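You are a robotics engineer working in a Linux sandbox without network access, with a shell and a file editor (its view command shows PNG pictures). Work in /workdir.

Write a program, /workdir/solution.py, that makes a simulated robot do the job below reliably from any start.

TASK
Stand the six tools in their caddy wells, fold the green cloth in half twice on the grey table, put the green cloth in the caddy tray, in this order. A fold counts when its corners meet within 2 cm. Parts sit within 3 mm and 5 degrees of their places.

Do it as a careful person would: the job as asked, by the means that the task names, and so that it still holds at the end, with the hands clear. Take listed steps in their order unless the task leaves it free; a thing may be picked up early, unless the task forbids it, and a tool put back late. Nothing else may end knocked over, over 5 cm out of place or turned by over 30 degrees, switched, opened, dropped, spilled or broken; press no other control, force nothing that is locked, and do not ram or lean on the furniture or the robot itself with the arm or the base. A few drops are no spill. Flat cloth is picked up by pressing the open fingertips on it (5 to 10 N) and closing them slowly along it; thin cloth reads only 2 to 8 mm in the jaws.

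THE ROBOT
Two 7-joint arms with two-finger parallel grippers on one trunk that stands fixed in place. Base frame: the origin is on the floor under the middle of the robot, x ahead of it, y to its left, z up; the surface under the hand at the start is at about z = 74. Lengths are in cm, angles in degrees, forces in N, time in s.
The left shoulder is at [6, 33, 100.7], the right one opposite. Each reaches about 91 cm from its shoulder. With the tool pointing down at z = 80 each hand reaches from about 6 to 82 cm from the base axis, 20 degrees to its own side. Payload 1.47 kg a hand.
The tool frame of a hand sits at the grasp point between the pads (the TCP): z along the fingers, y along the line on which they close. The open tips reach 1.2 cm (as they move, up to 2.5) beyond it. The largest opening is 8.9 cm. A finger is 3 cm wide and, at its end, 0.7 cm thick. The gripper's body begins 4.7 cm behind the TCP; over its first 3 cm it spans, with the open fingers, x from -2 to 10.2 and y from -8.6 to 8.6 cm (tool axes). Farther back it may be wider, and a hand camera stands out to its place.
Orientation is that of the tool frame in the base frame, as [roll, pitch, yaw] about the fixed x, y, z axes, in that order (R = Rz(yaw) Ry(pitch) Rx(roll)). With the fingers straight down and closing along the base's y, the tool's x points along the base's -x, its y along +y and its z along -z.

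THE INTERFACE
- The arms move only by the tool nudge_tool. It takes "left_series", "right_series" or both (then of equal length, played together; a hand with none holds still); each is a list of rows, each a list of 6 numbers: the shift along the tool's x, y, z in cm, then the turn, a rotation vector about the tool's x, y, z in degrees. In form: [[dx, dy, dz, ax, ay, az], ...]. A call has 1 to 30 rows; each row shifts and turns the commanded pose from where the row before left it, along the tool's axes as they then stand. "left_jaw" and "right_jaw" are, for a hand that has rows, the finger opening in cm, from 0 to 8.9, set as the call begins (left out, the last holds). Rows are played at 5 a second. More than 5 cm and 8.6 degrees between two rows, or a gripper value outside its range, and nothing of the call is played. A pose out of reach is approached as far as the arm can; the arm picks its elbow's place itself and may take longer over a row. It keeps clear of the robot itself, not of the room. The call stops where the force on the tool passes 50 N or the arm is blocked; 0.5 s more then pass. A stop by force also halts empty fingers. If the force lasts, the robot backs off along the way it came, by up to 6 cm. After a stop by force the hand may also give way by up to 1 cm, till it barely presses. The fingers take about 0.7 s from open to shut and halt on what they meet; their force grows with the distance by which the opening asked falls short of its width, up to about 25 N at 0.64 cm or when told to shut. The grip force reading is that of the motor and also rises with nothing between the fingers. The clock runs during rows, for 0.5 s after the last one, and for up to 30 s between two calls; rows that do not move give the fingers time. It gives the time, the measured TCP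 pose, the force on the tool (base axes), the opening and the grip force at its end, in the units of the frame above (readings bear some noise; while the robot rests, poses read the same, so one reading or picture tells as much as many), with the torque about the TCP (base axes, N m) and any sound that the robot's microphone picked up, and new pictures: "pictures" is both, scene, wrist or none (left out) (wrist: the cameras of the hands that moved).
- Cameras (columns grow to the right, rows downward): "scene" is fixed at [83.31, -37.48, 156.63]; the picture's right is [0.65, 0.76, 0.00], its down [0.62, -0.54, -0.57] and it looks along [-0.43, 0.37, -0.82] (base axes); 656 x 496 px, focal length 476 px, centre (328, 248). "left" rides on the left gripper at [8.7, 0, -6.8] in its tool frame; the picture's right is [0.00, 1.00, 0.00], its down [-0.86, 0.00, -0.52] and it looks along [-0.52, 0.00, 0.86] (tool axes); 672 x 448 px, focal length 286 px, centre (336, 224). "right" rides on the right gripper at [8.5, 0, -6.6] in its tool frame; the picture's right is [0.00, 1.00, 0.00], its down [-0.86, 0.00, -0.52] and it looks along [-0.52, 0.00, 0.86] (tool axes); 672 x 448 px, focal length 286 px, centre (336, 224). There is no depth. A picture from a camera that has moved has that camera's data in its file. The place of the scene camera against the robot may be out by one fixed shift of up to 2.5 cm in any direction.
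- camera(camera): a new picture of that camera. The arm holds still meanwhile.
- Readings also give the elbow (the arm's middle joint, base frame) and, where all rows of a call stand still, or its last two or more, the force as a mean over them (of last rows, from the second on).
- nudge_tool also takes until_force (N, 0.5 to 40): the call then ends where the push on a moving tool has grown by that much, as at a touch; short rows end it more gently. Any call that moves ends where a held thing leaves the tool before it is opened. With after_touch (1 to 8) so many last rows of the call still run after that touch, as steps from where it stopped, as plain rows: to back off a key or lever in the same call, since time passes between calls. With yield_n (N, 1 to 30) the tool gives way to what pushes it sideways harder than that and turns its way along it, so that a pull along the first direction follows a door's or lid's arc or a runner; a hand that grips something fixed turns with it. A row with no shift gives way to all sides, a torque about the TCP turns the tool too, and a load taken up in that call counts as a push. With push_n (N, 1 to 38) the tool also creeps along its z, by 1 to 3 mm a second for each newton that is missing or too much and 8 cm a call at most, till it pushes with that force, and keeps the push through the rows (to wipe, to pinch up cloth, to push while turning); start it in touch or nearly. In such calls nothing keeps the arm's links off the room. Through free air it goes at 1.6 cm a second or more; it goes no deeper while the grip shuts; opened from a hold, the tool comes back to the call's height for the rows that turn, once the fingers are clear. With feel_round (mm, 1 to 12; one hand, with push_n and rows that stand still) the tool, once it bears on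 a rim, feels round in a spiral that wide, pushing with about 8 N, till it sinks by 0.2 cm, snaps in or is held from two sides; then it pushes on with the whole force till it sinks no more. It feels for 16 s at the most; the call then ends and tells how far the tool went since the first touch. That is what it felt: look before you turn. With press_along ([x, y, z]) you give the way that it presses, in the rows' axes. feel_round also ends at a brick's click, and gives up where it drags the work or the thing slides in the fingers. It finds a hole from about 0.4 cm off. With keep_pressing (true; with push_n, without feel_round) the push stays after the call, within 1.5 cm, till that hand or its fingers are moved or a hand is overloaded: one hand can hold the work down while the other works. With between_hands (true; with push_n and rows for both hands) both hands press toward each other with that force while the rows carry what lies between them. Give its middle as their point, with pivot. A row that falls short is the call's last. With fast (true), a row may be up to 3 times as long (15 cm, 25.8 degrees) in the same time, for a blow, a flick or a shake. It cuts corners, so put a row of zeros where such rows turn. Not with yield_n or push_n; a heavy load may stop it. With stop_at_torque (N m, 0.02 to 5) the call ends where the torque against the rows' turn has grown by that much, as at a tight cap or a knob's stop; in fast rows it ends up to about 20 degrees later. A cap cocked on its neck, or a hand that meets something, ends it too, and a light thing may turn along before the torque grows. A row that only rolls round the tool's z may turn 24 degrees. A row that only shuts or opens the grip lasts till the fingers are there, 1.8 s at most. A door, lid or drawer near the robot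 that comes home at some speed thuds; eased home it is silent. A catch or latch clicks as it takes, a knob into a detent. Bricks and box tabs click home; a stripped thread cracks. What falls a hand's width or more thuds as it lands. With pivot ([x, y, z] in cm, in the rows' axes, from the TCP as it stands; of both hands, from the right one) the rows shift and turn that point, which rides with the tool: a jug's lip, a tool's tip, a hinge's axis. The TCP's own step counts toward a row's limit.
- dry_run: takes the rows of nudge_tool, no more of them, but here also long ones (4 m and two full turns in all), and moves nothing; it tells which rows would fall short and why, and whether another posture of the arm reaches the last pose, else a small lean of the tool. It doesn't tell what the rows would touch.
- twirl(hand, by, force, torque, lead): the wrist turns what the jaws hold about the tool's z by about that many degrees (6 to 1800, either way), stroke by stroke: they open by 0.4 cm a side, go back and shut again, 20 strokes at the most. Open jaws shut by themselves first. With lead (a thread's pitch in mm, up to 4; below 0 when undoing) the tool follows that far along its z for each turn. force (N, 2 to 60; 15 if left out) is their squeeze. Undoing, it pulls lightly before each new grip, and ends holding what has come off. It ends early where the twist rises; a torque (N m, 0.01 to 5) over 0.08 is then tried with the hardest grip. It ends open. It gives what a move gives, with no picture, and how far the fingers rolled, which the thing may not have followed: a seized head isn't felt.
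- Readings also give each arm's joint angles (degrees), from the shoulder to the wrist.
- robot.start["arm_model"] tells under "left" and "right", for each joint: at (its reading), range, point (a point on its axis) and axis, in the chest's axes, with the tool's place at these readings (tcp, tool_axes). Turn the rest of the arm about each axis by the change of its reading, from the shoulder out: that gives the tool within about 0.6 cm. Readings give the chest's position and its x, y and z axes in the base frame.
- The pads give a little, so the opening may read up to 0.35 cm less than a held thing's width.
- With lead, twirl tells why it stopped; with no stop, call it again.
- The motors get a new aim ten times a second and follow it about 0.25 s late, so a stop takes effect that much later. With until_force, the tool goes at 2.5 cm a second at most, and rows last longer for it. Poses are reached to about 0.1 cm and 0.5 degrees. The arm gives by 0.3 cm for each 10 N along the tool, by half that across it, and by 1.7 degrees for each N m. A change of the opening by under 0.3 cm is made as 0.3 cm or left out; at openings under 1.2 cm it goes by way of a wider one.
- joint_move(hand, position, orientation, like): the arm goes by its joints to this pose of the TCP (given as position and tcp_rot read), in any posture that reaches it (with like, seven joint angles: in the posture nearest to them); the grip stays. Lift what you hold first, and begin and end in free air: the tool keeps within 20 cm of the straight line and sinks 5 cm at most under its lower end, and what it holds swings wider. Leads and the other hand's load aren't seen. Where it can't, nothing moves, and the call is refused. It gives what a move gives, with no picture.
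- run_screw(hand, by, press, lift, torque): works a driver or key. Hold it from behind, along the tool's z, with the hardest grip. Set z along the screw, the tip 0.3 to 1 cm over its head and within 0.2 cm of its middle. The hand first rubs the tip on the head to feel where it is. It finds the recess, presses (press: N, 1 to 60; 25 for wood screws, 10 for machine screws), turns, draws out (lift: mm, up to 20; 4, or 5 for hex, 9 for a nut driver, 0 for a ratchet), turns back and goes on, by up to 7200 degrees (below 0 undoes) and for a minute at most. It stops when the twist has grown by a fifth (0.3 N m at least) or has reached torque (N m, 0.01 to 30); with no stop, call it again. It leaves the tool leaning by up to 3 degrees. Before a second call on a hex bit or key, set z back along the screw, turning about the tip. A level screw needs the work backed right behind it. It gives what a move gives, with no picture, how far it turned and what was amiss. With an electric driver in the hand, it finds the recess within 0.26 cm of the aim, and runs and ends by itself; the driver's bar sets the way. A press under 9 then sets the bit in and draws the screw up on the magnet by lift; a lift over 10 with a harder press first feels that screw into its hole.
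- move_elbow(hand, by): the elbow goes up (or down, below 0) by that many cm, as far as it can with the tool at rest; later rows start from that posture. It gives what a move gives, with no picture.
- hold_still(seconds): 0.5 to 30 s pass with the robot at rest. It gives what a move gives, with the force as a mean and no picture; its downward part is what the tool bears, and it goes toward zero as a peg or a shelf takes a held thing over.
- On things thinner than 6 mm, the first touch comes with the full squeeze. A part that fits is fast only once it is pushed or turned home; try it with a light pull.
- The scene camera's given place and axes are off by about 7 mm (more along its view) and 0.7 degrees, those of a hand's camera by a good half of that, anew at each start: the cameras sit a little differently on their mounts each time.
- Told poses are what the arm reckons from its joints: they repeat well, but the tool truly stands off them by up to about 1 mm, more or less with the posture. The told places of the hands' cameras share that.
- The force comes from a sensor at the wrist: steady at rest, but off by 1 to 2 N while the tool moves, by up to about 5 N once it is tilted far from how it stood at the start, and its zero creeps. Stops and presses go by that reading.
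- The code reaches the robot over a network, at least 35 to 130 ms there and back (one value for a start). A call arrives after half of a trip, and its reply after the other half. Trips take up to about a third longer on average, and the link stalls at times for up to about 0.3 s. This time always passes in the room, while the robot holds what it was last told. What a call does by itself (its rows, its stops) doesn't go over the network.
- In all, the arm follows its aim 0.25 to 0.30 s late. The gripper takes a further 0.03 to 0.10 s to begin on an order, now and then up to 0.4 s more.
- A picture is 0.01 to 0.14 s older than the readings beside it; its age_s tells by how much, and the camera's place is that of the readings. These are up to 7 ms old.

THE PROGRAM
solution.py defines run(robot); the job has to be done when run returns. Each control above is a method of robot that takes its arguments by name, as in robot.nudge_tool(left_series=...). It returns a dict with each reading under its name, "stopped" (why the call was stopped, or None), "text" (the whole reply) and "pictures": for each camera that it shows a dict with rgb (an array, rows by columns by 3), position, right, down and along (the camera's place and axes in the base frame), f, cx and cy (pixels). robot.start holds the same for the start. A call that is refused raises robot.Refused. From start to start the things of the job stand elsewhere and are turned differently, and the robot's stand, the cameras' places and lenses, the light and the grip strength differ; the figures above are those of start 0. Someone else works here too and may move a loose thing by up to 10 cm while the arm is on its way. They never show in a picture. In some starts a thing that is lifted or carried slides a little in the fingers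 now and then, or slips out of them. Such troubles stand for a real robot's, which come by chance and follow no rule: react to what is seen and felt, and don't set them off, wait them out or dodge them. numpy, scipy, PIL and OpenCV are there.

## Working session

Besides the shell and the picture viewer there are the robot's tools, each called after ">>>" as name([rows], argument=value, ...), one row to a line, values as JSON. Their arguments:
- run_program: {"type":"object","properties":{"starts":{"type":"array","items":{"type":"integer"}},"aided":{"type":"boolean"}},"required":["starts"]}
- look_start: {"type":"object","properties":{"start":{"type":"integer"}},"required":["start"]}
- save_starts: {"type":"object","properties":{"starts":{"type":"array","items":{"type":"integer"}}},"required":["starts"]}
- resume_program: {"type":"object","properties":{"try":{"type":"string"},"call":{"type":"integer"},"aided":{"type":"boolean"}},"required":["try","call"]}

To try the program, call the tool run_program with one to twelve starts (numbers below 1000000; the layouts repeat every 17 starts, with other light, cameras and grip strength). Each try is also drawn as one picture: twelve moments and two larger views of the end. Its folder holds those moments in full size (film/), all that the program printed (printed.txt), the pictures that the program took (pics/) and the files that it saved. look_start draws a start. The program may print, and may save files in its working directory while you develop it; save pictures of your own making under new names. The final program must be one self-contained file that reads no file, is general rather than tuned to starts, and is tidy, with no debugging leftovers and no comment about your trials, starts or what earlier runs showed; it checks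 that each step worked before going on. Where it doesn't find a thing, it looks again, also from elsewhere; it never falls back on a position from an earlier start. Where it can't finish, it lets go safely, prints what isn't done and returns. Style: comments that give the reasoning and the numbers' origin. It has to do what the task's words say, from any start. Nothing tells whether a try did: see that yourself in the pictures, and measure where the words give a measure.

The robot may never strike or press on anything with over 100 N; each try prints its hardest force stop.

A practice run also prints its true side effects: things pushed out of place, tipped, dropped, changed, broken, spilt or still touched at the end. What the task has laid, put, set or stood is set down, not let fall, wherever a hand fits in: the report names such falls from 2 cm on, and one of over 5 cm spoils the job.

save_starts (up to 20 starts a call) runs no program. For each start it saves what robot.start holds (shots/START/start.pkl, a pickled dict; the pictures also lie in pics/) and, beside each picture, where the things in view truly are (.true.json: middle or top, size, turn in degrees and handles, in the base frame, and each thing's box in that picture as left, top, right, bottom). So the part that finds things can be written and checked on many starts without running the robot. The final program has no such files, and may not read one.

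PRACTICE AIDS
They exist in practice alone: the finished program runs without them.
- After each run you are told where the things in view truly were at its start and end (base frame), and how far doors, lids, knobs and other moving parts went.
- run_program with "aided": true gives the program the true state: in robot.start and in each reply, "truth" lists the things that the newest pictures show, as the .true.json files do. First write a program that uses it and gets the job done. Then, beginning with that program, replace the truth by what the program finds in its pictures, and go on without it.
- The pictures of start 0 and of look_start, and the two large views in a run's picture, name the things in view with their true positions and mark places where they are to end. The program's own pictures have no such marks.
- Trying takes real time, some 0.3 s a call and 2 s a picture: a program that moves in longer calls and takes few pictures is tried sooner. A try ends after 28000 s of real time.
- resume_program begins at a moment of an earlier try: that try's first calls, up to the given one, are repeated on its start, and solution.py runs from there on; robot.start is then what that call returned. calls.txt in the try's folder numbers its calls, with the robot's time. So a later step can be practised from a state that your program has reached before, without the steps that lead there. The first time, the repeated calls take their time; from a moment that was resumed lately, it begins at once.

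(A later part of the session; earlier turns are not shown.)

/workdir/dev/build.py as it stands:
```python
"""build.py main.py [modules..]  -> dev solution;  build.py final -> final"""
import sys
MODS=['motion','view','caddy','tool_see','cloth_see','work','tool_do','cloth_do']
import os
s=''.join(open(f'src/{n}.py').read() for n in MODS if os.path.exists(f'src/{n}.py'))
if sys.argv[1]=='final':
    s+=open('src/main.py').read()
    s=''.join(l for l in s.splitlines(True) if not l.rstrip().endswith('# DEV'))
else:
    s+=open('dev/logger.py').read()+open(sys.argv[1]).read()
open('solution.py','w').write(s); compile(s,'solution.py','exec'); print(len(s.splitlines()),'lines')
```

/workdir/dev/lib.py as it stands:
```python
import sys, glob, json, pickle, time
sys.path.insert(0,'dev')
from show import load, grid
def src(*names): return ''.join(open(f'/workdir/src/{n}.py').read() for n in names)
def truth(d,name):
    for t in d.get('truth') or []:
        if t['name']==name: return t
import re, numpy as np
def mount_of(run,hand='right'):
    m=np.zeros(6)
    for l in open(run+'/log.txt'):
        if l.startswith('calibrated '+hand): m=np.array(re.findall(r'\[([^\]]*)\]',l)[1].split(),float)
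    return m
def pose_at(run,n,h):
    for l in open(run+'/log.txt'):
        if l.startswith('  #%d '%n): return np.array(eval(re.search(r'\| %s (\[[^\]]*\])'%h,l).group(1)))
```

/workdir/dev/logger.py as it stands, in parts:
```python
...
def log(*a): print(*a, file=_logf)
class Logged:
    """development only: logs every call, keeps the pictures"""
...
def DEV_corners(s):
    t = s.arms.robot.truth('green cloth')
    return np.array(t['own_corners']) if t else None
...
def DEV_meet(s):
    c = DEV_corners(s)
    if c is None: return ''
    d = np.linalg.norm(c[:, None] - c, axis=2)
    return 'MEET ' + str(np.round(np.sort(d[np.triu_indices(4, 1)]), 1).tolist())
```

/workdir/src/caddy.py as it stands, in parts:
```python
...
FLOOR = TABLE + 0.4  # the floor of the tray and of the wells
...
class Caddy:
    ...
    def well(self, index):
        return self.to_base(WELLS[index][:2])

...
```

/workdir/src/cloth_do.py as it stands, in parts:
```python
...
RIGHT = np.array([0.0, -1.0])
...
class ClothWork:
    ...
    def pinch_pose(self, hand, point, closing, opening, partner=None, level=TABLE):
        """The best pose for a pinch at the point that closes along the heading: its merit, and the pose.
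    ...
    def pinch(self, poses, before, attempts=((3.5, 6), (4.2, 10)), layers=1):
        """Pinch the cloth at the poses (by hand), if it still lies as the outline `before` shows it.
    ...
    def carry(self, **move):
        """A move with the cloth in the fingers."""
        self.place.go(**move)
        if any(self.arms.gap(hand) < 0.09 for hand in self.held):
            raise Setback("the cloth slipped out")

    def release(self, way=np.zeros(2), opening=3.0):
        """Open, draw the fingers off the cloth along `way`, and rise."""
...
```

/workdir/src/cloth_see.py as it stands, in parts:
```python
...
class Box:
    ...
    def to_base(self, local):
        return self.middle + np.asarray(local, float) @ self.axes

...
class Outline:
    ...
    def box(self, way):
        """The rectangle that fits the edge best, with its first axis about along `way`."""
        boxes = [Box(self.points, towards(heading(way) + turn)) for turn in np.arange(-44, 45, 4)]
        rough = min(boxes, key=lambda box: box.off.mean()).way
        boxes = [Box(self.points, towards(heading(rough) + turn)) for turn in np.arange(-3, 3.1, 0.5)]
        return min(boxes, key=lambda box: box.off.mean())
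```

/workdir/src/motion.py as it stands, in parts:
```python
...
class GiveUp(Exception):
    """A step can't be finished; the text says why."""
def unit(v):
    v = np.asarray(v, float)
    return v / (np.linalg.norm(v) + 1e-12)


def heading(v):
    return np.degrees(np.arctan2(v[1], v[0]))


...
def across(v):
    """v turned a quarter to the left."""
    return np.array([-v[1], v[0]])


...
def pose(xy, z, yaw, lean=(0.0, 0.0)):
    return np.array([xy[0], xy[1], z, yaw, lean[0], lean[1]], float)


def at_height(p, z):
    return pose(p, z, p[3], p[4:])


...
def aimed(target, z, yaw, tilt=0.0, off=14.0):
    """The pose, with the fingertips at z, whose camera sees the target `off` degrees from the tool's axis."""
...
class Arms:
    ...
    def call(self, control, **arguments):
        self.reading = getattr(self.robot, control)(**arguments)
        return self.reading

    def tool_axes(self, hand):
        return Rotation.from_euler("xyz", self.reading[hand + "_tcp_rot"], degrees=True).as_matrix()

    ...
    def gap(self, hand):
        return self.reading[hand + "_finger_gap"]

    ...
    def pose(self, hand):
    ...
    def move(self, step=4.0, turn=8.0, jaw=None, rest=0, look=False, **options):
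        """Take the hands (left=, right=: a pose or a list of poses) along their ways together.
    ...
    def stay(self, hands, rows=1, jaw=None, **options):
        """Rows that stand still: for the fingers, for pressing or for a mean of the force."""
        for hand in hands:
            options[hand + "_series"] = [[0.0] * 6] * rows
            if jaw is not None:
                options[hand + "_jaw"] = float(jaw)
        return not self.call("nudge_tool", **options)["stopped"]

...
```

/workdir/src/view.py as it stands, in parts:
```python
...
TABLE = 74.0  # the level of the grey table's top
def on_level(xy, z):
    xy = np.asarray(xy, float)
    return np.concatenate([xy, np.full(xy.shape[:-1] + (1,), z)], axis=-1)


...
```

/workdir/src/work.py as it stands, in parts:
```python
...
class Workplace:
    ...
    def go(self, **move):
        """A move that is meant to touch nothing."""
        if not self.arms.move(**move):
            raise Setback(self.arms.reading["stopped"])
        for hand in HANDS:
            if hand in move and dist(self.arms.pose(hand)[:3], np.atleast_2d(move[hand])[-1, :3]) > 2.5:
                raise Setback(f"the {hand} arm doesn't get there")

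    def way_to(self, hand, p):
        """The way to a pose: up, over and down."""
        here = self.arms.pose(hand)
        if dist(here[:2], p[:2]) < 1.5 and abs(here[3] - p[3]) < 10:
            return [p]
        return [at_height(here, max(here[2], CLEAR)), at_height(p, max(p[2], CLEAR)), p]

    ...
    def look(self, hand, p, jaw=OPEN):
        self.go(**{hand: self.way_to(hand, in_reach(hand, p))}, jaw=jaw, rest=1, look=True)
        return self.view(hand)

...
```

```bash
cd /workdir && cat > dev/mk.py <<'E'
"""mk.py RUN main.py : dev build for resuming RUN, with the calibration from its log"""
from lib import *
import subprocess
run='runs/'+sys.argv[1]
L=[l for l in open(run+'/log.txt') if l.startswith('calibrated')][-1]
place=np.array(re.findall(r'\[([^\]]*)\]',L)[0].split(),float).tolist(); near,left=map(float,L.split()[-2:])
head=f'''
def resumed(robot):
    place = Workplace(Logged(robot))
    place.caddy = Caddy({place})
    place.mount = {{'left': np.array({mount_of(run,'left').tolist()}), 'right': np.array({mount_of(run).tolist()})}}
    place.table.near, place.table.left = {near}, {left}
    for t in place.tools: t.foot = on_level(place.caddy.well(t.well), FLOOR)
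    return place, ClothWork(place)
def snap(c, label):
    c.arms.stay(['right'], 1, pictures='wrist')
    log('**', label, DEV_meet(c), DEV_corners(c).tolist(), c.arms.robot.n)
'''
open('dev/_main.py','w').write(head+open(sys.argv[2]).read())
subprocess.run(['python3','dev/build.py','dev/_main.py'])
E
sed -n 1,60p src/tool_see.py
cat > dev/e1.py <<'E'
def lay(c, xy, way, yaw, hang, opening, lean=0):
    path = ((-hang-8, hang+3, 0), (-hang-6, hang, 0), (-hang+1, hang-3, 0), (-2, 1.8, lean), (0, 0.9, lean))
    ps = [pose(xy + on * way, TABLE + z, yaw, -l * way) for on, z, l in path]
    c.carry(right=ps[0], step=3, rest=2); snap(c, 'hang')
    c.carry(right=ps[1:], step=2); snap(c, 'laid')
def run(robot):
    place, c = resumed(robot)
    c.folds = 2; c.where = np.array([42., -42.])
    arms = place.arms
    o = c.look(); box = o.box(RIGHT)
    place.look('right', aimed((*box.to_base((6, 0)), TABLE), 80, -180, tilt=0, off=45), jaw=8.9)
    for variant in ('along', 'apex', 'along6'):
        log('==', variant, DEV_meet(c), box.size, box.misfit, arms.robot.n)
        if variant.startswith('along'):
            op = 6.5 if variant == 'along6' else 4.5
            way = box.way; pt = box.to_base((box.length / 2 - 1.6, 0)); hang = 14.5
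        else:
            op = 4.0
            way = unit(box.way - across(box.way)); pt = box.to_base((box.length / 2, -box.width / 2)) - 3.0 * way; hang = 19.5
        p = c.pinch_pose('right', pt, heading(way) + 90, op)[1]
        c.pinch({'right': p}, o, ((op, 6),)); snap(c, 'pinched')
        c.carry(right=at_height(p, TABLE + hang + 3), step=2)
        lay(c, pt, way, p[3], hang, op)
        arms.move(right=at_height(arms.pose('right'), TABLE), step=0.4, until_force=2)
        arms.stay(['right'], 1, jaw=op - 0.5, push_n=3)
        c.held = set()
        arms.move(right=at_height(arms.pose('right'), TABLE + 5), step=1.5)
        o = c.look(); box = o.box(RIGHT)
    log('== end', DEV_meet(c), box.size, box.misfit, arms.robot.n)
E
python3 dev/mk.py 014_start13 dev/e1.py
```

```text
# ---------------------------------------------------------------------------
# Seeing the tools
# ---------------------------------------------------------------------------

UP = np.array([0.0, 0.0, 1.0])


class Tool:
    """A round tool, known by its colour and its profile (both measured in close views).

    `profile` lists (height, radius, whether the piece from there up has the
    tool's colour); `hue` and `spread` are in degrees; `vivid` is the colour's
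    saturation; `usual` is the likeness that a clear view of it gives; `grip`
    is how far above the foot the fingertips take it.
    """

    def __init__(self, name, well, hue, spread, vivid, usual, grip, profile):
        self.name, self.well, self.usual, self.grip = name, well, usual, grip
        self.hue, self.spread, self.vivid = hue, spread, vivid
        self.heights, self.radii, self.coloured = np.array(profile, float).T
        self.radius, self.length = self.radii.max(), self.heights[-1]
        self.foot, self.axis = None, UP
        self.sunk = 0.0  # how much of it a well hides

    def standing(self):
        return self.axis[2] > 0.9

    def balls(self, foot=None, axis=None):
        """Balls (x, y, z, radius) that fill the tool's outline: a row of rings of small ones."""
        foot, axis = (self.foot, self.axis) if foot is None else (foot, axis)
        heights = np.linspace(0.2, self.length - 0.2, int(self.length / 0.6))
        points = self.rings(foot, axis, heights, np.interp(heights, self.heights, self.radii) - 0.2, 30)
        return np.c_[points.reshape(-1, 3), np.full(points.size // 3, 0.25)]

    @staticmethod
    def rings(foot, axis, heights, radii, step):
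        side = unit(np.cross(axis, (0.6, 0.8, 0.0) if abs(axis[2]) > 0.7 else UP))
        ring = towards(np.arange(0, 360, step)).T @ np.array([side, np.cross(axis, side)])
        return foot + heights[:, None, None] * axis + radii[:, None, None] * ring

    def colour_map(self, view):
        """1 where a pixel has the tool's colour and 0 where not."""
        if self.name not in view.maps:
            hue, saturation, value = cv2.split(cv2.cvtColor(view.rgb, cv2.COLOR_RGB2HSV))
            vivid = saturation * value / (value + 0.05) / self.vivid
            vivid = np.clip(np.minimum(1.6 * vivid - 0.4, 7 - 4 * vivid), 0, 1)
            near = np.clip(3 - 2 * np.abs(wrap(hue - self.hue)) / self.spread, 0, 1)
            view.maps[self.name] = cv2.GaussianBlur(vivid * near, (0, 0), 0.8)
        return view.maps[self.name]

    def draw(self, view, foot, axis, corner, size, sunk):
        """The tool's coloured pieces as the view would show them, in a window of the picture."""
        rings = self.rings(foot, axis, np.maximum(self.heights, sunk), self.radii, 12)
        # Drawn three times as fine, with four more bits for the corners' places.
        pixels = np.clip((view.pixels(rings) - corner + 1 / 3) * 48, -1e6, 1e6).astype(np.int32)
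        canvas = np.zeros((3 * size[1], 3 * size[0]), np.uint8)
        level = (view.origin - foot) @ axis
        for k in np.argsort(-np.abs(self.heights[1:] + self.heights[:-1] - 2 * level)):
1635 lines
```

>>> resume_program(try="014_start13", call=143, aided=true)

```text
start 13: the program ran to its end; ended at 485 s after 50 calls; force stops 0; side effects: none; picture: runs/015_start13/film.png
truly, at the start (base frame, cm): putty pot middle [37.7, 6.9, 76.9], turned 159.0 degrees; lens fluid bottle middle [44.1, 3.9, 77.4], turned 159.0 degrees; air blower middle [44.8, 13.8, 79.8], turned 159.0 degrees; red lens brush middle [51.0, 11.9, 78.8], turned 159.0 degrees; screen spray middle [38.3, 15.8, 79.5], turned 159.0 degrees; swab tube middle [49.4, 2.9, 78.5], turned 159.0 degrees; green cloth middle [34.7, -22.5, 75.9], its own corners [[43.0, -15.4, 74.5], [32.5, -19.7, 74.1], [26.1, -32.0, 74.1], [43.0, -21.2, 74.1]], 23% lying open; grey table top [58.5, -42.2, 74.0], turned -90.0 degrees; caddy tray top [43.5, 9.2, 74.4], turned 159.0 degrees; cleaning caddy middle [41.6, 4.5, 75.2], turned 159.0 degrees; thumb nut middle [46.3, 39.2, 83.6], turned -90.0 degrees; scrap tray middle [48.5, 30.5, 75.2], turned -90.0 degrees; contact lid middle [46.3, 45.5, 82.2], turned -90.0 degrees; cell frame middle [46.3, 45.5, 81.0], turned -90.0 degrees; powerpack base middle [46.3, 45.5, 79.0], turned -90.0 degrees
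truly, at the end (base frame, cm): putty pot middle [31.7, -4.6, 76.9], turned 159.0 degrees; lens fluid bottle middle [45.0, -4.4, 77.4], turned -164.0 degrees; air blower middle [37.6, -6.9, 79.8], turned 136.0 degrees; red lens brush middle [39.4, -2.2, 78.8], turned 159.0 degrees; screen spray middle [43.1, -9.2, 79.5], turned 161.0 degrees; swab tube middle [33.5, 0.1, 78.5], turned 158.0 degrees; green cloth middle [42.8, -40.1, 75.3], its own corners [[50.2, -35.9, 74.1], [46.2, -29.0, 75.5], [49.1, -30.5, 75.1], [50.3, -36.5, 74.9]], 21% lying open; grey table top [58.5, -42.2, 74.0], turned -90.0 degrees; caddy tray top [43.5, 9.2, 74.4], turned 159.0 degrees; cleaning caddy middle [41.7, 4.6, 75.2], turned 159.0 degrees; thumb nut middle [46.3, 39.2, 83.6], turned -90.0 degrees; scrap tray middle [48.5, 30.5, 75.2], turned -90.0 degrees; contact lid middle [46.3, 45.5, 82.2], turned -90.0 degrees; cell frame middle [46.3, 45.5, 81.0], turned -90.0 degrees; powerpack base middle [46.3, 45.5, 79.0], turned -90.0 degrees
```

```bash
cd /workdir && grep -E '^(\*\*|==|  GRIP)' runs/015_start13/log.txt; cat dev/show.py; ls runs/015_start13 | head -50
```

```text
== along MEET [0.8, 0.8, 0.9, 1.1, 1.4, 1.5] [16.17 16.05] 0.3403892889860396 2
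  GRIP 4.5 6 0.65
** pinched MEET [0.8, 0.8, 0.9, 1.3, 1.3, 1.4] [[50.0, -34.9, 74.6], [49.6, -34.2, 74.3], [50.4, -35.3, 74.1], [49.5, -35.3, 75.0]] 9
** hang MEET [1.3, 1.5, 2.1, 2.6, 3.3, 4.2] [[48.1, -18.9, 81.8], [47.2, -18.2, 80.9], [45.8, -20.0, 79.7], [48.0, -18.1, 82.8]] 12
** laid MEET [1.0, 1.1, 6.7, 7.2, 7.4, 7.9] [[51.0, -37.2, 74.1], [45.2, -33.9, 74.2], [44.2, -34.2, 74.1], [51.1, -38.0, 74.9]] 14
== apex MEET [0.9, 1.0, 7.1, 7.3, 7.8, 8.0] [15.82 15.45] 2.141587310549416 18
  GRIP 4.0 6 0.41
** pinched MEET [0.8, 1.0, 6.8, 6.9, 7.5, 7.6] [[51.2, -36.2, 74.1], [44.8, -33.8, 74.2], [43.9, -34.3, 74.1], [51.1, -36.6, 74.8]] 25
** hang MEET [1.1, 2.4, 11.6, 11.8, 12.7, 12.8] [[66.2, -25.8, 81.3], [57.3, -29.0, 74.2], [58.7, -31.0, 74.1], [66.6, -25.0, 82.0]] 28
** laid MEET [1.0, 1.9, 2.1, 6.4, 7.1, 8.0] [[50.6, -34.9, 76.2], [47.7, -29.2, 75.6], [49.9, -36.8, 76.6], [51.0, -35.3, 77.0]] 30
== along6 MEET [0.9, 2.0, 2.1, 6.7, 7.2, 8.2] [17.19 15.34] 4.735405575380009 34
  GRIP 6.5 6 0.61
** pinched MEET [0.9, 1.1, 1.3, 7.5, 8.3, 8.4] [[50.7, -36.5, 75.6], [48.0, -29.5, 75.5], [50.0, -37.6, 75.9], [50.7, -37.3, 76.3]] 41
** hang MEET [1.3, 3.0, 6.1, 7.2, 8.5, 9.4] [[53.4, -16.3, 87.0], [47.9, -12.6, 81.7], [50.3, -14.4, 82.1], [53.6, -16.0, 88.3]] 44
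** laid MEET [1.1, 3.2, 5.7, 6.5, 8.3, 9.0] [[50.2, -36.1, 74.1], [46.2, -29.0, 75.4], [49.0, -30.6, 75.0], [50.2, -37.0, 74.8]] 46
== end MEET [1.0, 3.3, 5.6, 6.1, 8.1, 8.6] [17.18 14.29] 4.638104504211681 50
import sys, pickle, glob, cv2, numpy as np
def load(f):
    d=pickle.load(open(f,'rb'))
    for p in d['pictures'].values():
        if p['rgb'].ndim==1: p['rgb']=np.ascontiguousarray(cv2.imdecode(p['rgb'],1)[...,::-1])
    return d
def grid(ims,cols,scale,out):
    h=max(i.shape[0] for i in ims); w=max(i.shape[1] for i in ims)
    rows=(len(ims)+cols-1)//cols
    S=np.zeros((rows*h,cols*w,3),np.uint8)
    for k,i in enumerate(ims): S[k//cols*h:k//cols*h+i.shape[0],k%cols*w:k%cols*w+i.shape[1]]=i
    cv2.imwrite(out,cv2.resize(S,None,fx=scale,fy=scale,interpolation=cv2.INTER_AREA if scale<1 else cv2.INTER_CUBIC))
if __name__=='__main__':
    # show.py cols scale run[:n,n,..[:cams]] ...
    cols,scale=int(sys.argv[1]),float(sys.argv[2]); ims=[]
    for a in sys.argv[3:]:
        parts=a.split(':')+['','']
        run=glob.glob('runs/'+parts[0])[0]
        fs=sorted(glob.glob(run+'/r[0-9]*.pkl'))
        if parts[1]:
            sel=set()
            for t in parts[1].split(','):
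                lo,_,hi=t.partition('-'); sel|=set(range(int(lo),int(hi or lo)+1))
            fs=[f for f in fs if int(f[-7:-4]) in sel]
        for f in fs:
            for c,p in load(f)['pictures'].items():
                if parts[2] and c[0] not in parts[2]: continue
                i=np.ascontiguousarray(p['rgb'][:448,:,::-1]); cv2.putText(i,run.split('/')[-1]+' '+f[-7:-4]+c[0],(5,24),0,0.8,(0,255,255),2); ims.append(i)
    grid(ims,cols,scale,'viz/a.png'); print(len(ims))
calls.txt
film
film.png
log.txt
pics
printed.txt
r001.pkl
r002.pkl
r003.pkl
r009.pkl
r012.pkl
r014.pkl
r018.pkl
r019.pkl
r025.pkl
r028.pkl
r030.pkl
r034.pkl
r035.pkl
r041.pkl
r044.pkl
r046.pkl
r050.pkl
solution.py
```

```bash
cd /workdir && python3 dev/show.py 3 1 015_start13:2,9,12,14,18,19,25,28,30
```

```text
9
```

View /workdir/viz/a.png

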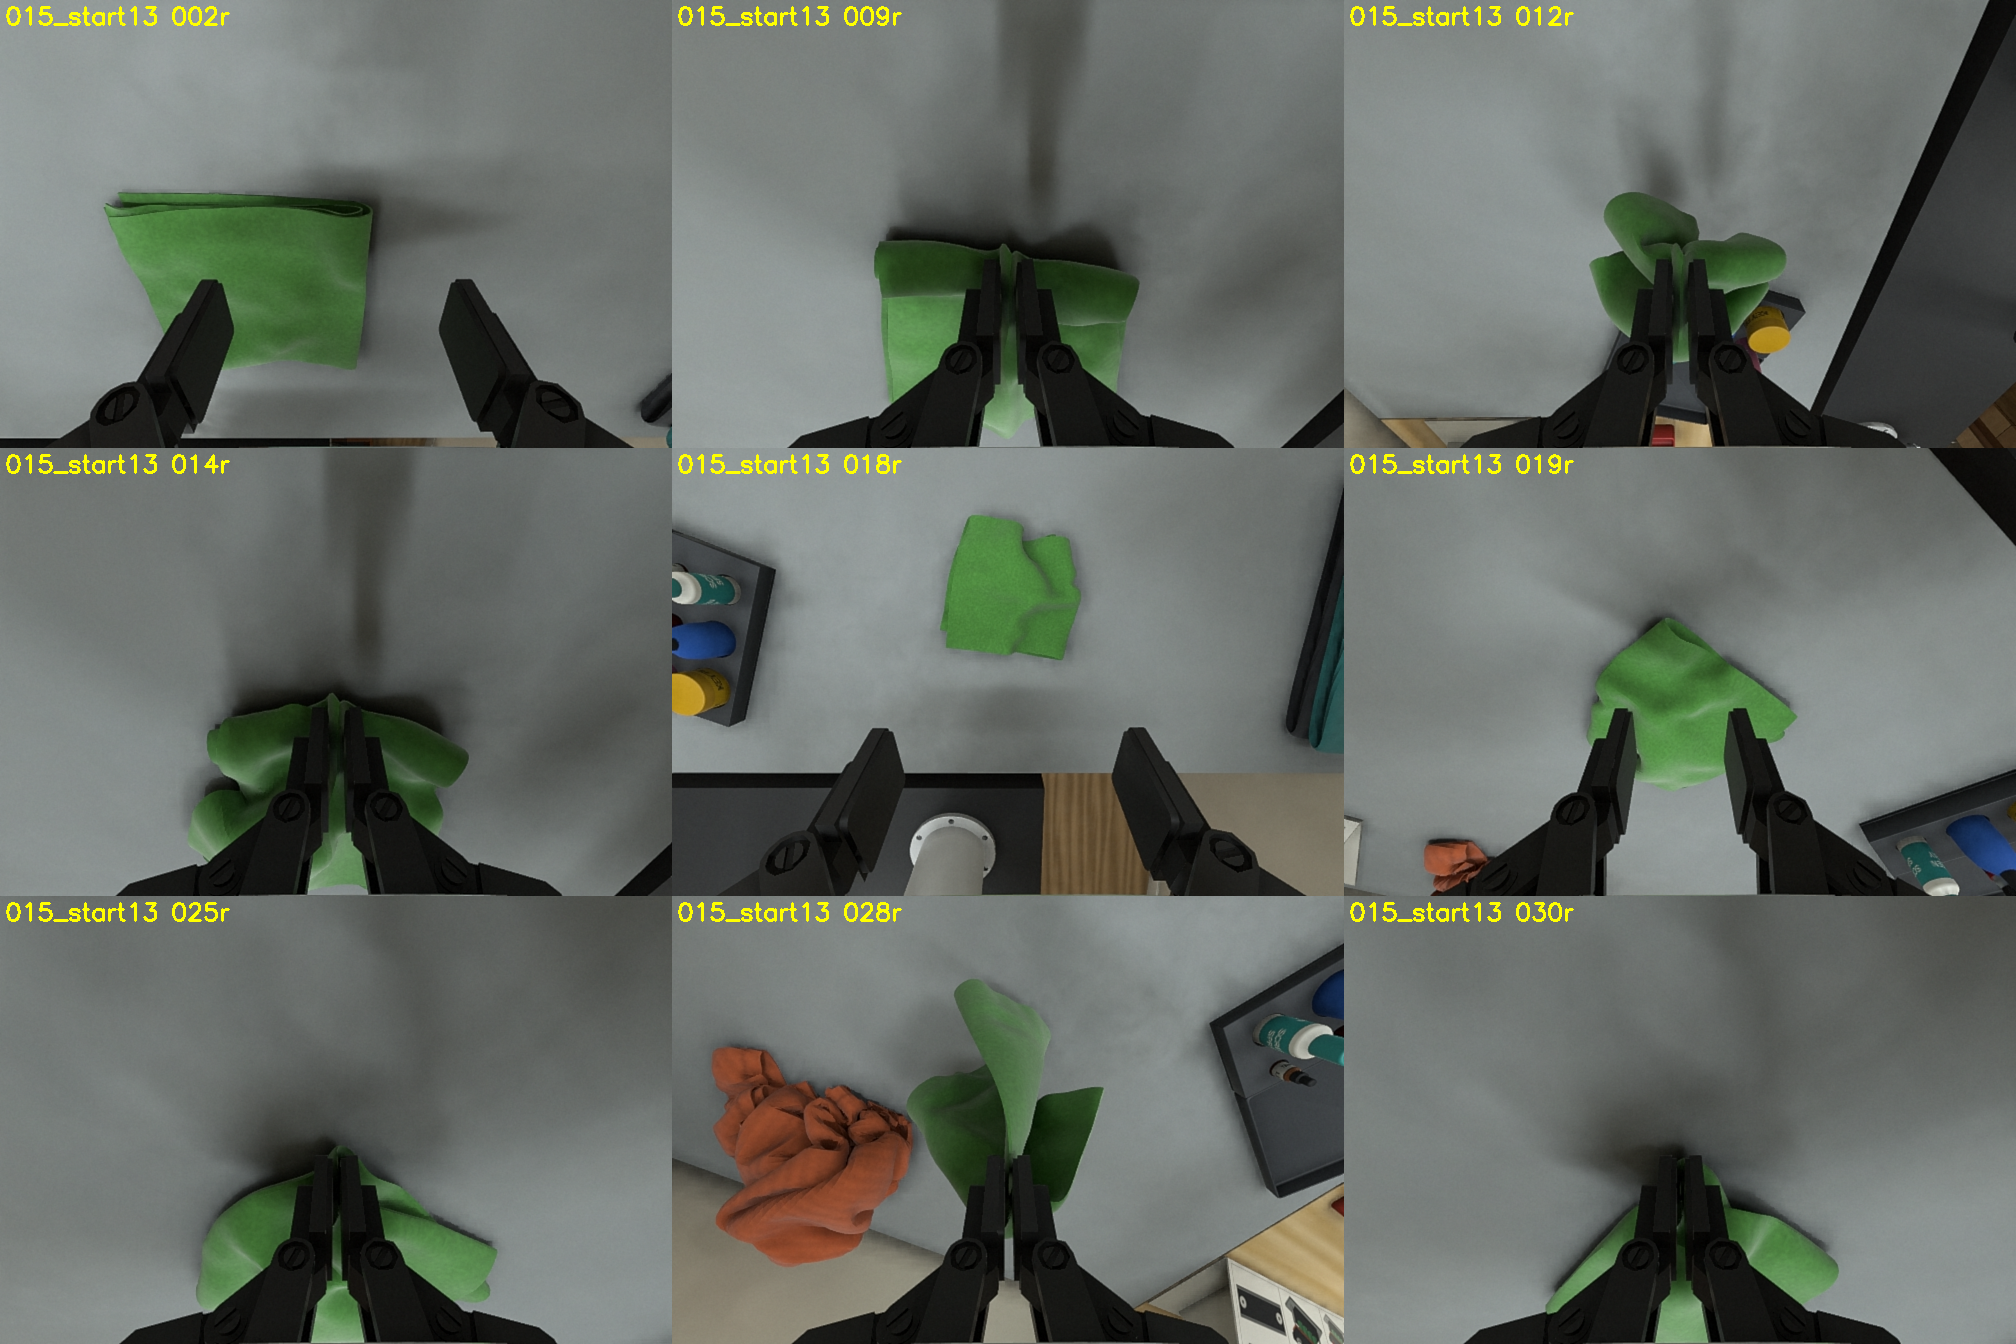

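```bash
cd /workdir && cat > dev/e2.py <<'E'
def lay(c, xy, way, yaw, hang, lean=20):
    path = ((-hang-8, hang+3, 0), (-hang-6, hang, 0), (-hang+1, hang-3, 0), (-2, 1.8, lean), (0, 0.8, lean))
    ps = [pose(xy + on * way, TABLE + z, yaw, -l * way) for on, z, l in path]
    c.carry(right=ps[0], step=3, rest=2); snap(c, 'hang')
    c.carry(right=ps[1:], step=2)
    c.release(2.5 * way, opening=1.5)
def pinned(c, edge, way, yaw, depth, g, lean, push):
    arms = c.arms
    p = pose(edge + (g / 2 - depth) * way, TABLE, yaw, -lean * way)
    c.place.go(right=c.place.way_to('right', at_height(p, TABLE + 4)), jaw=g)
    arms.move(right=at_height(p, TABLE - .5), step=0.45, until_force=3)
    arms.stay(['right'], 2, push_n=push)
    while g > 1.3:
        shift = arms.tool_axes('right').T @ on_level(-0.35 * way, 0.)
        g -= 0.7
        arms.call('nudge_tool', right_series=[[float(shift[0]), float(shift[1]), 0., 0., 0., 0.]], right_jaw=float(g if g > 1.2 else 0), push_n=push)
    if g > 1.2: arms.stay(['right'], 1, jaw=0, push_n=push)
def scoop(c, edge, way, yaw, depth, g, lean):
    arms = c.arms
    p = pose(edge - depth * way, TABLE, yaw, -lean * way)
    c.place.go(right=c.place.way_to('right', at_height(p, TABLE + 5)), jaw=g)
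    arms.move(right=at_height(p, TABLE - .5), step=0.45, until_force=3)
    arms.stay(['right'], 1, jaw=0, push_n=2)
def run(robot):
    place, c = resumed(robot)
    c.folds = 2; c.where = np.array([42., -42.])
    arms = place.arms
    o = c.look(); box = o.box(RIGHT)
    for f, a in VARIANTS:
        log('==', f.__name__, a, DEV_meet(c), box.size, box.misfit, DEV_corners(c).tolist(), arms.robot.n)
        way = box.way; edge = box.to_base((box.length / 2 - .3, 0))
        yaw = c.pinch_pose('right', edge, heading(way), 4)[1][3]
        f(c, edge, way, yaw, *a); c.held = {'right'}
        snap(c, 'pinched %.2f' % arms.gap('right'))
        try:
            c.carry(right=[at_height(arms.pose('right'), TABLE + 3), pose(edge - 8 * way, TABLE + 18, yaw)], step=2)
            lay(c, edge, way, yaw, 14.5)
        except Setback as s:
            log('** SETBACK', s); c.release()
        o = c.look(); box = o.box(RIGHT)
    log('== end', DEV_meet(c), box.size, box.misfit, DEV_corners(c).tolist(), arms.robot.n)
VARIANTS = [(pinned, (2.4, 4.0, 12, 4)), (scoop, (0.8, 3.0, 30)), (pinned, (1.6, 3.3, 20, 4))]
E
python3 dev/mk.py 014_start13 dev/e2.py
```

```text
1648 lines
```

>>> resume_program(try="014_start13", call=143, aided=true)

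```text
start 13: the program ran to its end; ended at 450 s after 41 calls; force stops 0; side effects: none; picture: runs/016_start13/film.png
truly, at the start (base frame, cm): putty pot middle [37.7, 6.9, 76.9], turned 159.0 degrees; lens fluid bottle middle [44.1, 3.9, 77.4], turned 159.0 degrees; air blower middle [44.8, 13.8, 79.8], turned 159.0 degrees; red lens brush middle [51.0, 11.9, 78.8], turned 159.0 degrees; screen spray middle [38.3, 15.8, 79.5], turned 159.0 degrees; swab tube middle [49.4, 2.9, 78.5], turned 159.0 degrees; green cloth middle [34.7, -22.5, 75.9], its own corners [[43.0, -15.4, 74.5], [32.5, -19.7, 74.1], [26.1, -32.0, 74.1], [43.0, -21.2, 74.1]], 23% lying open; grey table top [58.5, -42.2, 74.0], turned -90.0 degrees; caddy tray top [43.5, 9.2, 74.4], turned 159.0 degrees; cleaning caddy middle [41.6, 4.5, 75.2], turned 159.0 degrees; thumb nut middle [46.3, 39.2, 83.6], turned -90.0 degrees; scrap tray middle [48.5, 30.5, 75.2], turned -90.0 degrees; contact lid middle [46.3, 45.5, 82.2], turned -90.0 degrees; cell frame middle [46.3, 45.5, 81.0], turned -90.0 degrees; powerpack base middle [46.3, 45.5, 79.0], turned -90.0 degrees
truly, at the end (base frame, cm): putty pot middle [31.7, -4.6, 76.9], turned 159.0 degrees; lens fluid bottle middle [45.0, -4.4, 77.4], turned -164.0 degrees; air blower middle [37.6, -6.9, 79.8], turned 136.0 degrees; red lens brush middle [39.4, -2.2, 78.8], turned 159.0 degrees; screen spray middle [43.1, -9.2, 79.5], turned 161.0 degrees; swab tube middle [33.5, 0.1, 78.5], turned 158.0 degrees; green cloth middle [40.6, -41.5, 75.7], its own corners [[39.8, -42.0, 74.1], [41.6, -44.1, 74.1], [46.6, -34.6, 74.1], [51.5, -40.2, 74.2]], 25% lying open; grey table top [58.5, -42.2, 74.0], turned -90.0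 degrees; caddy tray top [43.5, 9.2, 74.4], turned 159.0 degrees; cleaning caddy middle [41.7, 4.6, 75.2], turned 159.0 degrees; thumb nut middle [46.3, 39.2, 83.6], turned -90.0 degrees; scrap tray middle [48.5, 30.5, 75.2], turned -90.0 degrees; contact lid middle [46.3, 45.5, 82.2], turned -90.0 degrees; cell frame middle [46.3, 45.5, 81.0], turned -90.0 degrees; powerpack base middle [46.3, 45.5, 79.0], turned -90.0 degrees
```

```bash
cd /workdir && grep -E '^(\*\*|==|  GRIP)' runs/016_start13/log.txt
```

```text
== pinned (2.4, 4.0, 12, 4) MEET [0.8, 0.8, 0.9, 1.1, 1.4, 1.5] [16.16 16.03] 0.3561925235004155 [[49.9, -33.5, 74.7], [49.4, -32.9, 74.3], [50.3, -33.9, 74.1], [49.2, -33.6, 75.1]] 1
** pinched 0.88 MEET [0.9, 0.9, 0.9, 1.2, 1.4, 1.6] [[49.9, -33.4, 74.7], [49.4, -32.8, 74.3], [50.3, -33.9, 74.1], [49.1, -33.6, 75.1]] 9
** hang MEET [0.6, 6.2, 9.8, 9.8, 10.9, 11.3] [[43.0, -33.7, 74.2], [43.6, -33.7, 74.1], [50.6, -26.0, 77.3], [44.6, -24.5, 77.2]] 12
== scoop (0.8, 3.0, 30) MEET [2.5, 2.9, 3.6, 7.1, 9.3, 9.4] [19.4  17.02] 3.7648857638511384 [[43.6, -34.4, 74.1], [43.7, -37.3, 74.1], [52.9, -36.0, 74.2], [46.0, -34.7, 74.9]] 16
** pinched 0.20 MEET [2.6, 2.6, 3.5, 7.0, 9.3, 9.5] [[43.6, -34.4, 74.1], [43.8, -37.0, 74.1], [53.0, -35.6, 74.2], [46.1, -34.5, 74.9]] 20
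** hang MEET [3.5, 4.5, 10.8, 11.7, 13.4, 13.5] [[43.3, -35.5, 74.2], [43.5, -39.0, 74.3], [53.7, -30.3, 75.6], [50.3, -27.8, 77.2]] 23
== pinned (1.6, 3.3, 20, 4) MEET [4.2, 4.6, 5.9, 7.8, 10.5, 11.8] [17.68 17.58] 2.6734472218300924 [[42.5, -37.0, 74.1], [42.5, -41.2, 74.1], [52.9, -35.7, 74.3], [48.3, -36.0, 74.5]] 27
** pinched 0.20 MEET [4.2, 4.5, 6.0, 7.9, 10.5, 11.9] [[42.5, -37.0, 74.1], [42.5, -41.2, 74.1], [52.9, -35.5, 74.3], [48.4, -36.0, 74.5]] 34
** hang MEET [3.1, 5.6, 10.1, 10.8, 15.0, 16.0] [[41.3, -38.7, 74.1], [43.2, -41.1, 74.1], [48.8, -31.9, 74.3], [50.4, -27.1, 76.8]] 37
== end MEET [2.8, 7.4, 10.0, 10.6, 10.7, 11.8] [16.63 18.77] 3.2397735487597847 [[39.8, -42.0, 74.1], [41.6, -44.1, 74.1], [46.6, -34.6, 74.1], [51.5, -40.2, 74.2]] 41
```

```bash
cd /workdir && python3 dev/show.py 2 1.2 016_start13:9,12 014_start13:172 014_start1:164; sed -n 1,16p runs/016_start13/log.txt | cut -c1-200
```

```text
4
work area 26 -19.886874999889017
  #1 nudge w2 t375.0 right_jaw=8.9  | r [36.06, -42.0, 97.97, -179.78, 17.9, 0.16] 3 F[0.0, 0.4, 0.4] g8.84 0.1 j7 2.9
      cloth [[49.9, -33.5, 74.7], [49.4, -32.9, 74.3], [50.3, -33.9, 74.1], [49.2, -33.6, 75.1]] 0.27 76.3
== pinned (2.4, 4.0, 12, 4) MEET [0.8, 0.8, 0.9, 1.1, 1.4, 1.5] [16.16 16.03] 0.3561925235004155 [[49.9, -33.5, 74.7], [49.4, -32.9, 74.3], [50.3, -33.9, 74.1], [49.2, -33.6, 75.1]] 1
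  #2 nudge w5 t377.1 right_jaw=4.0  | r [42.0, -48.29, 78.01, -180.09, 0.12, 12.2] 7 F[0.6, 0.5, 0.3] g3.94 0.1 j7 -23.1
  #3 nudge w9 t379.7 until_force=3 TOUCH | r [41.96, -48.3, 74.43, -180.12, -0.18, 11.8] 11 F[0.0, 0.6, 1.8] g3.94 0.0 j7 -17.2
  #4 nudge w11 t380.7 push_n=4  | r [41.98, -48.39, 74.36, -180.21, -0.06, 11.7] 2 F[-1.1, -0.3, 4.2] g3.94 0.1 j7 -17.1
  #5 nudge w13 t382.0 right_jaw=3.3 push_n=4  | r [41.97, -48.0, 74.39, -180.21, -0.06, 11.6] 1 F[-0.1, -0.4, 2.0] g3.26 0.2 j7 -16.7
  #6 nudge w18 t383.3 right_jaw=2.5999999999999996 push_n=4  | r [41.94, -47.62, 74.41, -180.24, -0.35, 12.0] 1 F[0.3, 0.1, 0.0] g2.58 0.1 j7 -16.5
  #7 nudge w24 t384.6 right_jaw=1.8999999999999997 push_n=4  | r [41.94, -47.3, 74.53, -180.24, -0.35, 12.0] 1 F[0.2, -0.1, 0.0] g1.87 0.0 j7 -16.3
  #8 nudge w34 t385.9 right_jaw=0.0 push_n=4  | r [41.96, -46.96, 74.47, -180.45, -0.41, 12.0] 1 F[0.3, 0.1, 1.2] g0.88 28.1 j7 -15.8
  #9 nudge w38 t386.6   | r [41.95, -46.97, 74.46, -180.35, -0.43, 12.0] 1 F[0.2, -0.1, 1.0] g0.88 28.0 j7 -15.8
      cloth [[49.9, -33.4, 74.7], [49.4, -32.8, 74.3], [50.3, -33.9, 74.1], [49.1, -33.6, 75.1]] 0.25 76.3
** pinched 0.88 MEET [0.9, 0.9, 0.9, 1.2, 1.4, 1.6] [[49.9, -33.4, 74.7], [49.4, -32.8, 74.3], [50.3, -33.9, 74.1], [49.1, -33.6, 75.1]] 9
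  #10 nudge w61 t389.5   | r [41.85, -40.73, 91.95, -179.9, 0.3, 0.0] 11 F[0.3, -0.1, -0.3] g0.82 28.1 j7 4.8
  #11 nudge w73 t391.6   | r [42.02, -26.18, 91.46, -179.9, 0.3, 0.0] 8 F[0.3, -0.1, -0.2] g0.82 27.5 j7 21.8
```

View /workdir/viz/a.png

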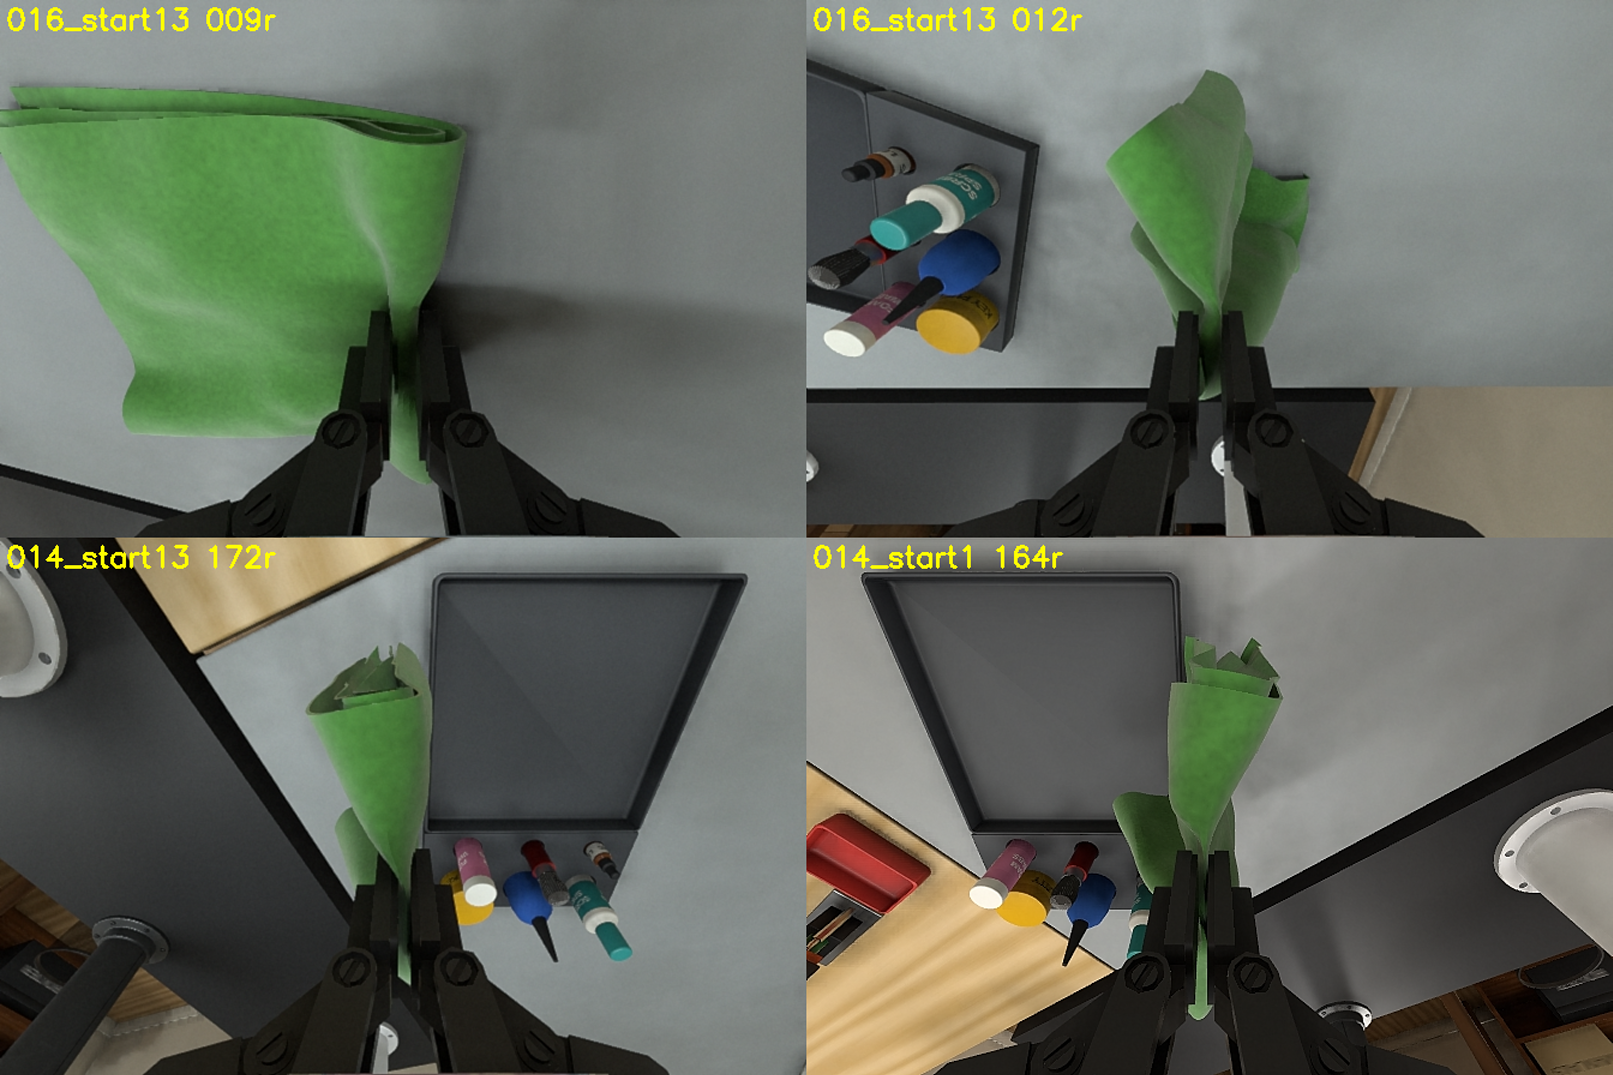

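```bash
cd /workdir && cat > dev/e2.py <<'E'
def lay(c, xy, way, yaw, hang, lean=20):
    path = ((-hang-8, hang+3, 0), (-hang-6, hang, 0), (-hang+1, hang-3, 0), (-2, 1.8, lean), (0, 0.8, lean))
    ps = [pose(xy + on * way, TABLE + z, yaw, -l * way) for on, z, l in path]
    c.carry(right=ps[0], step=3, rest=2); snap(c, 'hang')
    if meet(c) > 6: raise GiveUp()
    c.carry(right=ps[1:], step=2)
    c.release(2.5 * way, opening=2)
def meet(c):
    k = DEV_corners(c); return np.linalg.norm(k[:, None] - k, axis=2).max()
def pinned(c, edge, way, yaw, depth, g, lean, push):
    arms = c.arms
    p = pose(edge + (g / 2 - depth) * way, TABLE, yaw, -lean * way)
    c.place.go(right=c.place.way_to('right', at_height(p, TABLE + 4)), jaw=g)
    arms.move(right=at_height(p, TABLE - .5), step=0.45, until_force=3)
    arms.stay(['right'], 2, push_n=push)
    n = int(np.ceil((g - 2) / 1.3))
    for k in np.r_[np.linspace(g, 2, n + 1)[1:], 0]:
        shift = arms.tool_axes('right').T @ on_level(-(g - max(k, .8)) / 2 * way, 0.)
        g = k
        arms.call('nudge_tool', right_series=[[float(shift[0]), float(shift[1]), 0., 0., 0., 0.]], right_jaw=float(g), push_n=push)
def plain(c, edge, way, yaw, depth, g, lean, push):
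    arms = c.arms
    p = pose(edge + (g / 2 - depth) * way, TABLE, yaw, -lean * way)
    c.place.go(right=c.place.way_to('right', at_height(p, TABLE + 4)), jaw=g)
    arms.move(right=at_height(p, TABLE - .5), step=0.45, until_force=3)
    arms.stay(['right'], 2, push_n=push)
    arms.stay(['right'], 1, jaw=0, push_n=push)
def run(robot):
    place, c = resumed(robot)
    c.folds = 2; c.where = np.array([42., -42.])
    arms = place.arms
    o = c.look(); box = o.box(RIGHT)
    for f, a in [VARIANT] * 3:
        log('==', f.__name__, a, DEV_meet(c), box.size, '%.1f' % box.misfit, DEV_corners(c).tolist(), arms.robot.n)
        if meet(c) > 4: return
        way = box.way; edge = box.to_base((box.length / 2 - .3, 0))
        yaw = c.pinch_pose('right', edge, heading(way), 4)[1][3]
        f(c, edge, way, yaw, *a); c.held = {'right'}
        snap(c, 'pinched %.2f' % arms.gap('right'))
        try:
            c.carry(right=[at_height(arms.pose('right'), TABLE + 3), pose(edge - 8 * way, TABLE + 18, yaw)], step=2)
            lay(c, edge - 2 * way, way, yaw, 13.5)
        except (Setback, GiveUp) as s:
            return
        o = c.look(); box = o.box(RIGHT)
    log('== end', DEV_meet(c), box.size, '%.1f' % box.misfit, DEV_corners(c).tolist(), arms.robot.n)
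E
cat > dev/v.sh <<'E'
# v.sh RUN main.py 'VARIANT'
(cat dev/$2; echo "VARIANT = $3") > dev/_v.py; python3 dev/mk.py $1 dev/_v.py
E
bash dev/v.sh 014_start13 e2.py '(pinned, (4.0, 5.0, 6, 8))'
```

```text
1653 lines
```

>>> resume_program(try="014_start13", call=143, aided=true)

```text
start 13: the program ran to its end; ended at 453 s after 46 calls; force stops 0; side effects: none; picture: runs/017_start13/film.png
truly, at the start (base frame, cm): putty pot middle [37.7, 6.9, 76.9], turned 159.0 degrees; lens fluid bottle middle [44.1, 3.9, 77.4], turned 159.0 degrees; air blower middle [44.8, 13.8, 79.8], turned 159.0 degrees; red lens brush middle [51.0, 11.9, 78.8], turned 159.0 degrees; screen spray middle [38.3, 15.8, 79.5], turned 159.0 degrees; swab tube middle [49.4, 2.9, 78.5], turned 159.0 degrees; green cloth middle [34.7, -22.5, 75.9], its own corners [[43.0, -15.4, 74.5], [32.5, -19.7, 74.1], [26.1, -32.0, 74.1], [43.0, -21.2, 74.1]], 23% lying open; grey table top [58.5, -42.2, 74.0], turned -90.0 degrees; caddy tray top [43.5, 9.2, 74.4], turned 159.0 degrees; cleaning caddy middle [41.6, 4.5, 75.2], turned 159.0 degrees; thumb nut middle [46.3, 39.2, 83.6], turned -90.0 degrees; scrap tray middle [48.5, 30.5, 75.2], turned -90.0 degrees; contact lid middle [46.3, 45.5, 82.2], turned -90.0 degrees; cell frame middle [46.3, 45.5, 81.0], turned -90.0 degrees; powerpack base middle [46.3, 45.5, 79.0], turned -90.0 degrees
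truly, at the end (base frame, cm): putty pot middle [31.7, -4.6, 76.9], turned 159.0 degrees; lens fluid bottle middle [45.0, -4.4, 77.4], turned -164.0 degrees; air blower middle [37.6, -6.9, 79.8], turned 136.0 degrees; red lens brush middle [39.4, -2.2, 78.8], turned 159.0 degrees; screen spray middle [43.1, -9.2, 79.5], turned 161.0 degrees; swab tube middle [33.5, 0.1, 78.5], turned 158.0 degrees; green cloth middle [40.9, -43.3, 74.7], its own corners [[46.5, -35.4, 74.3], [44.3, -33.7, 74.6], [47.3, -32.5, 74.4], [45.2, -36.7, 74.9]], 27% lying open; grey table top [58.5, -42.2, 74.0], turned -90.0 degrees; caddy tray top [43.5, 9.2, 74.4], turned 159.0 degrees; cleaning caddy middle [41.7, 4.6, 75.2], turned 159.0 degrees; thumb nut middle [46.3, 39.2, 83.6], turned -90.0 degrees; scrap tray middle [48.5, 30.5, 75.2], turned -90.0 degrees; contact lid middle [46.3, 45.5, 82.2], turned -90.0 degrees; cell frame middle [46.3, 45.5, 81.0], turned -90.0 degrees; powerpack base middle [46.3, 45.5, 79.0], turned -90.0 degrees
```

```bash
cd /workdir && bash dev/v.sh 014_start13 e2.py '(plain, (5.0, 6.0, 4, 6))'
```

```text
1653 lines
```

>>> resume_program(try="014_start13", call=143, aided=true)

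```text
start 13: the program ran to its end; ended at 436 s after 33 calls; force stops 0; side effects: cc cloth is still touched; picture: runs/018_start13/film.png
truly, at the start (base frame, cm): putty pot middle [37.7, 6.9, 76.9], turned 159.0 degrees; lens fluid bottle middle [44.1, 3.9, 77.4], turned 159.0 degrees; air blower middle [44.8, 13.8, 79.8], turned 159.0 degrees; red lens brush middle [51.0, 11.9, 78.8], turned 159.0 degrees; screen spray middle [38.3, 15.8, 79.5], turned 159.0 degrees; swab tube middle [49.4, 2.9, 78.5], turned 159.0 degrees; green cloth middle [34.7, -22.5, 75.9], its own corners [[43.0, -15.4, 74.5], [32.5, -19.7, 74.1], [26.1, -32.0, 74.1], [43.0, -21.2, 74.1]], 23% lying open; grey table top [58.5, -42.2, 74.0], turned -90.0 degrees; caddy tray top [43.5, 9.2, 74.4], turned 159.0 degrees; cleaning caddy middle [41.6, 4.5, 75.2], turned 159.0 degrees; thumb nut middle [46.3, 39.2, 83.6], turned -90.0 degrees; scrap tray middle [48.5, 30.5, 75.2], turned -90.0 degrees; contact lid middle [46.3, 45.5, 82.2], turned -90.0 degrees; cell frame middle [46.3, 45.5, 81.0], turned -90.0 degrees; powerpack base middle [46.3, 45.5, 79.0], turned -90.0 degrees
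truly, at the end (base frame, cm): putty pot middle [31.7, -4.6, 76.9], turned 159.0 degrees; lens fluid bottle middle [45.0, -4.4, 77.4], turned -164.0 degrees; air blower middle [37.6, -6.9, 79.8], turned 136.0 degrees; red lens brush middle [39.4, -2.2, 78.8], turned 159.0 degrees; screen spray middle [43.1, -9.2, 79.5], turned 161.0 degrees; swab tube middle [33.5, 0.1, 78.5], turned 158.0 degrees; green cloth middle [41.4, -28.3, 86.0], its own corners [[48.4, -26.0, 79.8], [48.5, -27.2, 78.1], [48.1, -27.8, 75.7], [47.9, -25.4, 81.2]], 8% lying open; caddy tray top [43.5, 9.2, 74.4], turned 159.0 degrees; cleaning caddy middle [41.7, 4.6, 75.2], turned 159.0 degrees; thumb nut middle [46.3, 39.2, 83.6], turned -90.0 degrees; scrap tray middle [48.5, 30.5, 75.2], turned -90.0 degrees; contact lid middle [46.3, 45.5, 82.2], turned -90.0 degrees; cell frame middle [46.3, 45.5, 81.0], turned -90.0 degrees; powerpack base middle [46.3, 45.5, 79.0], turned -90.0 degrees
```

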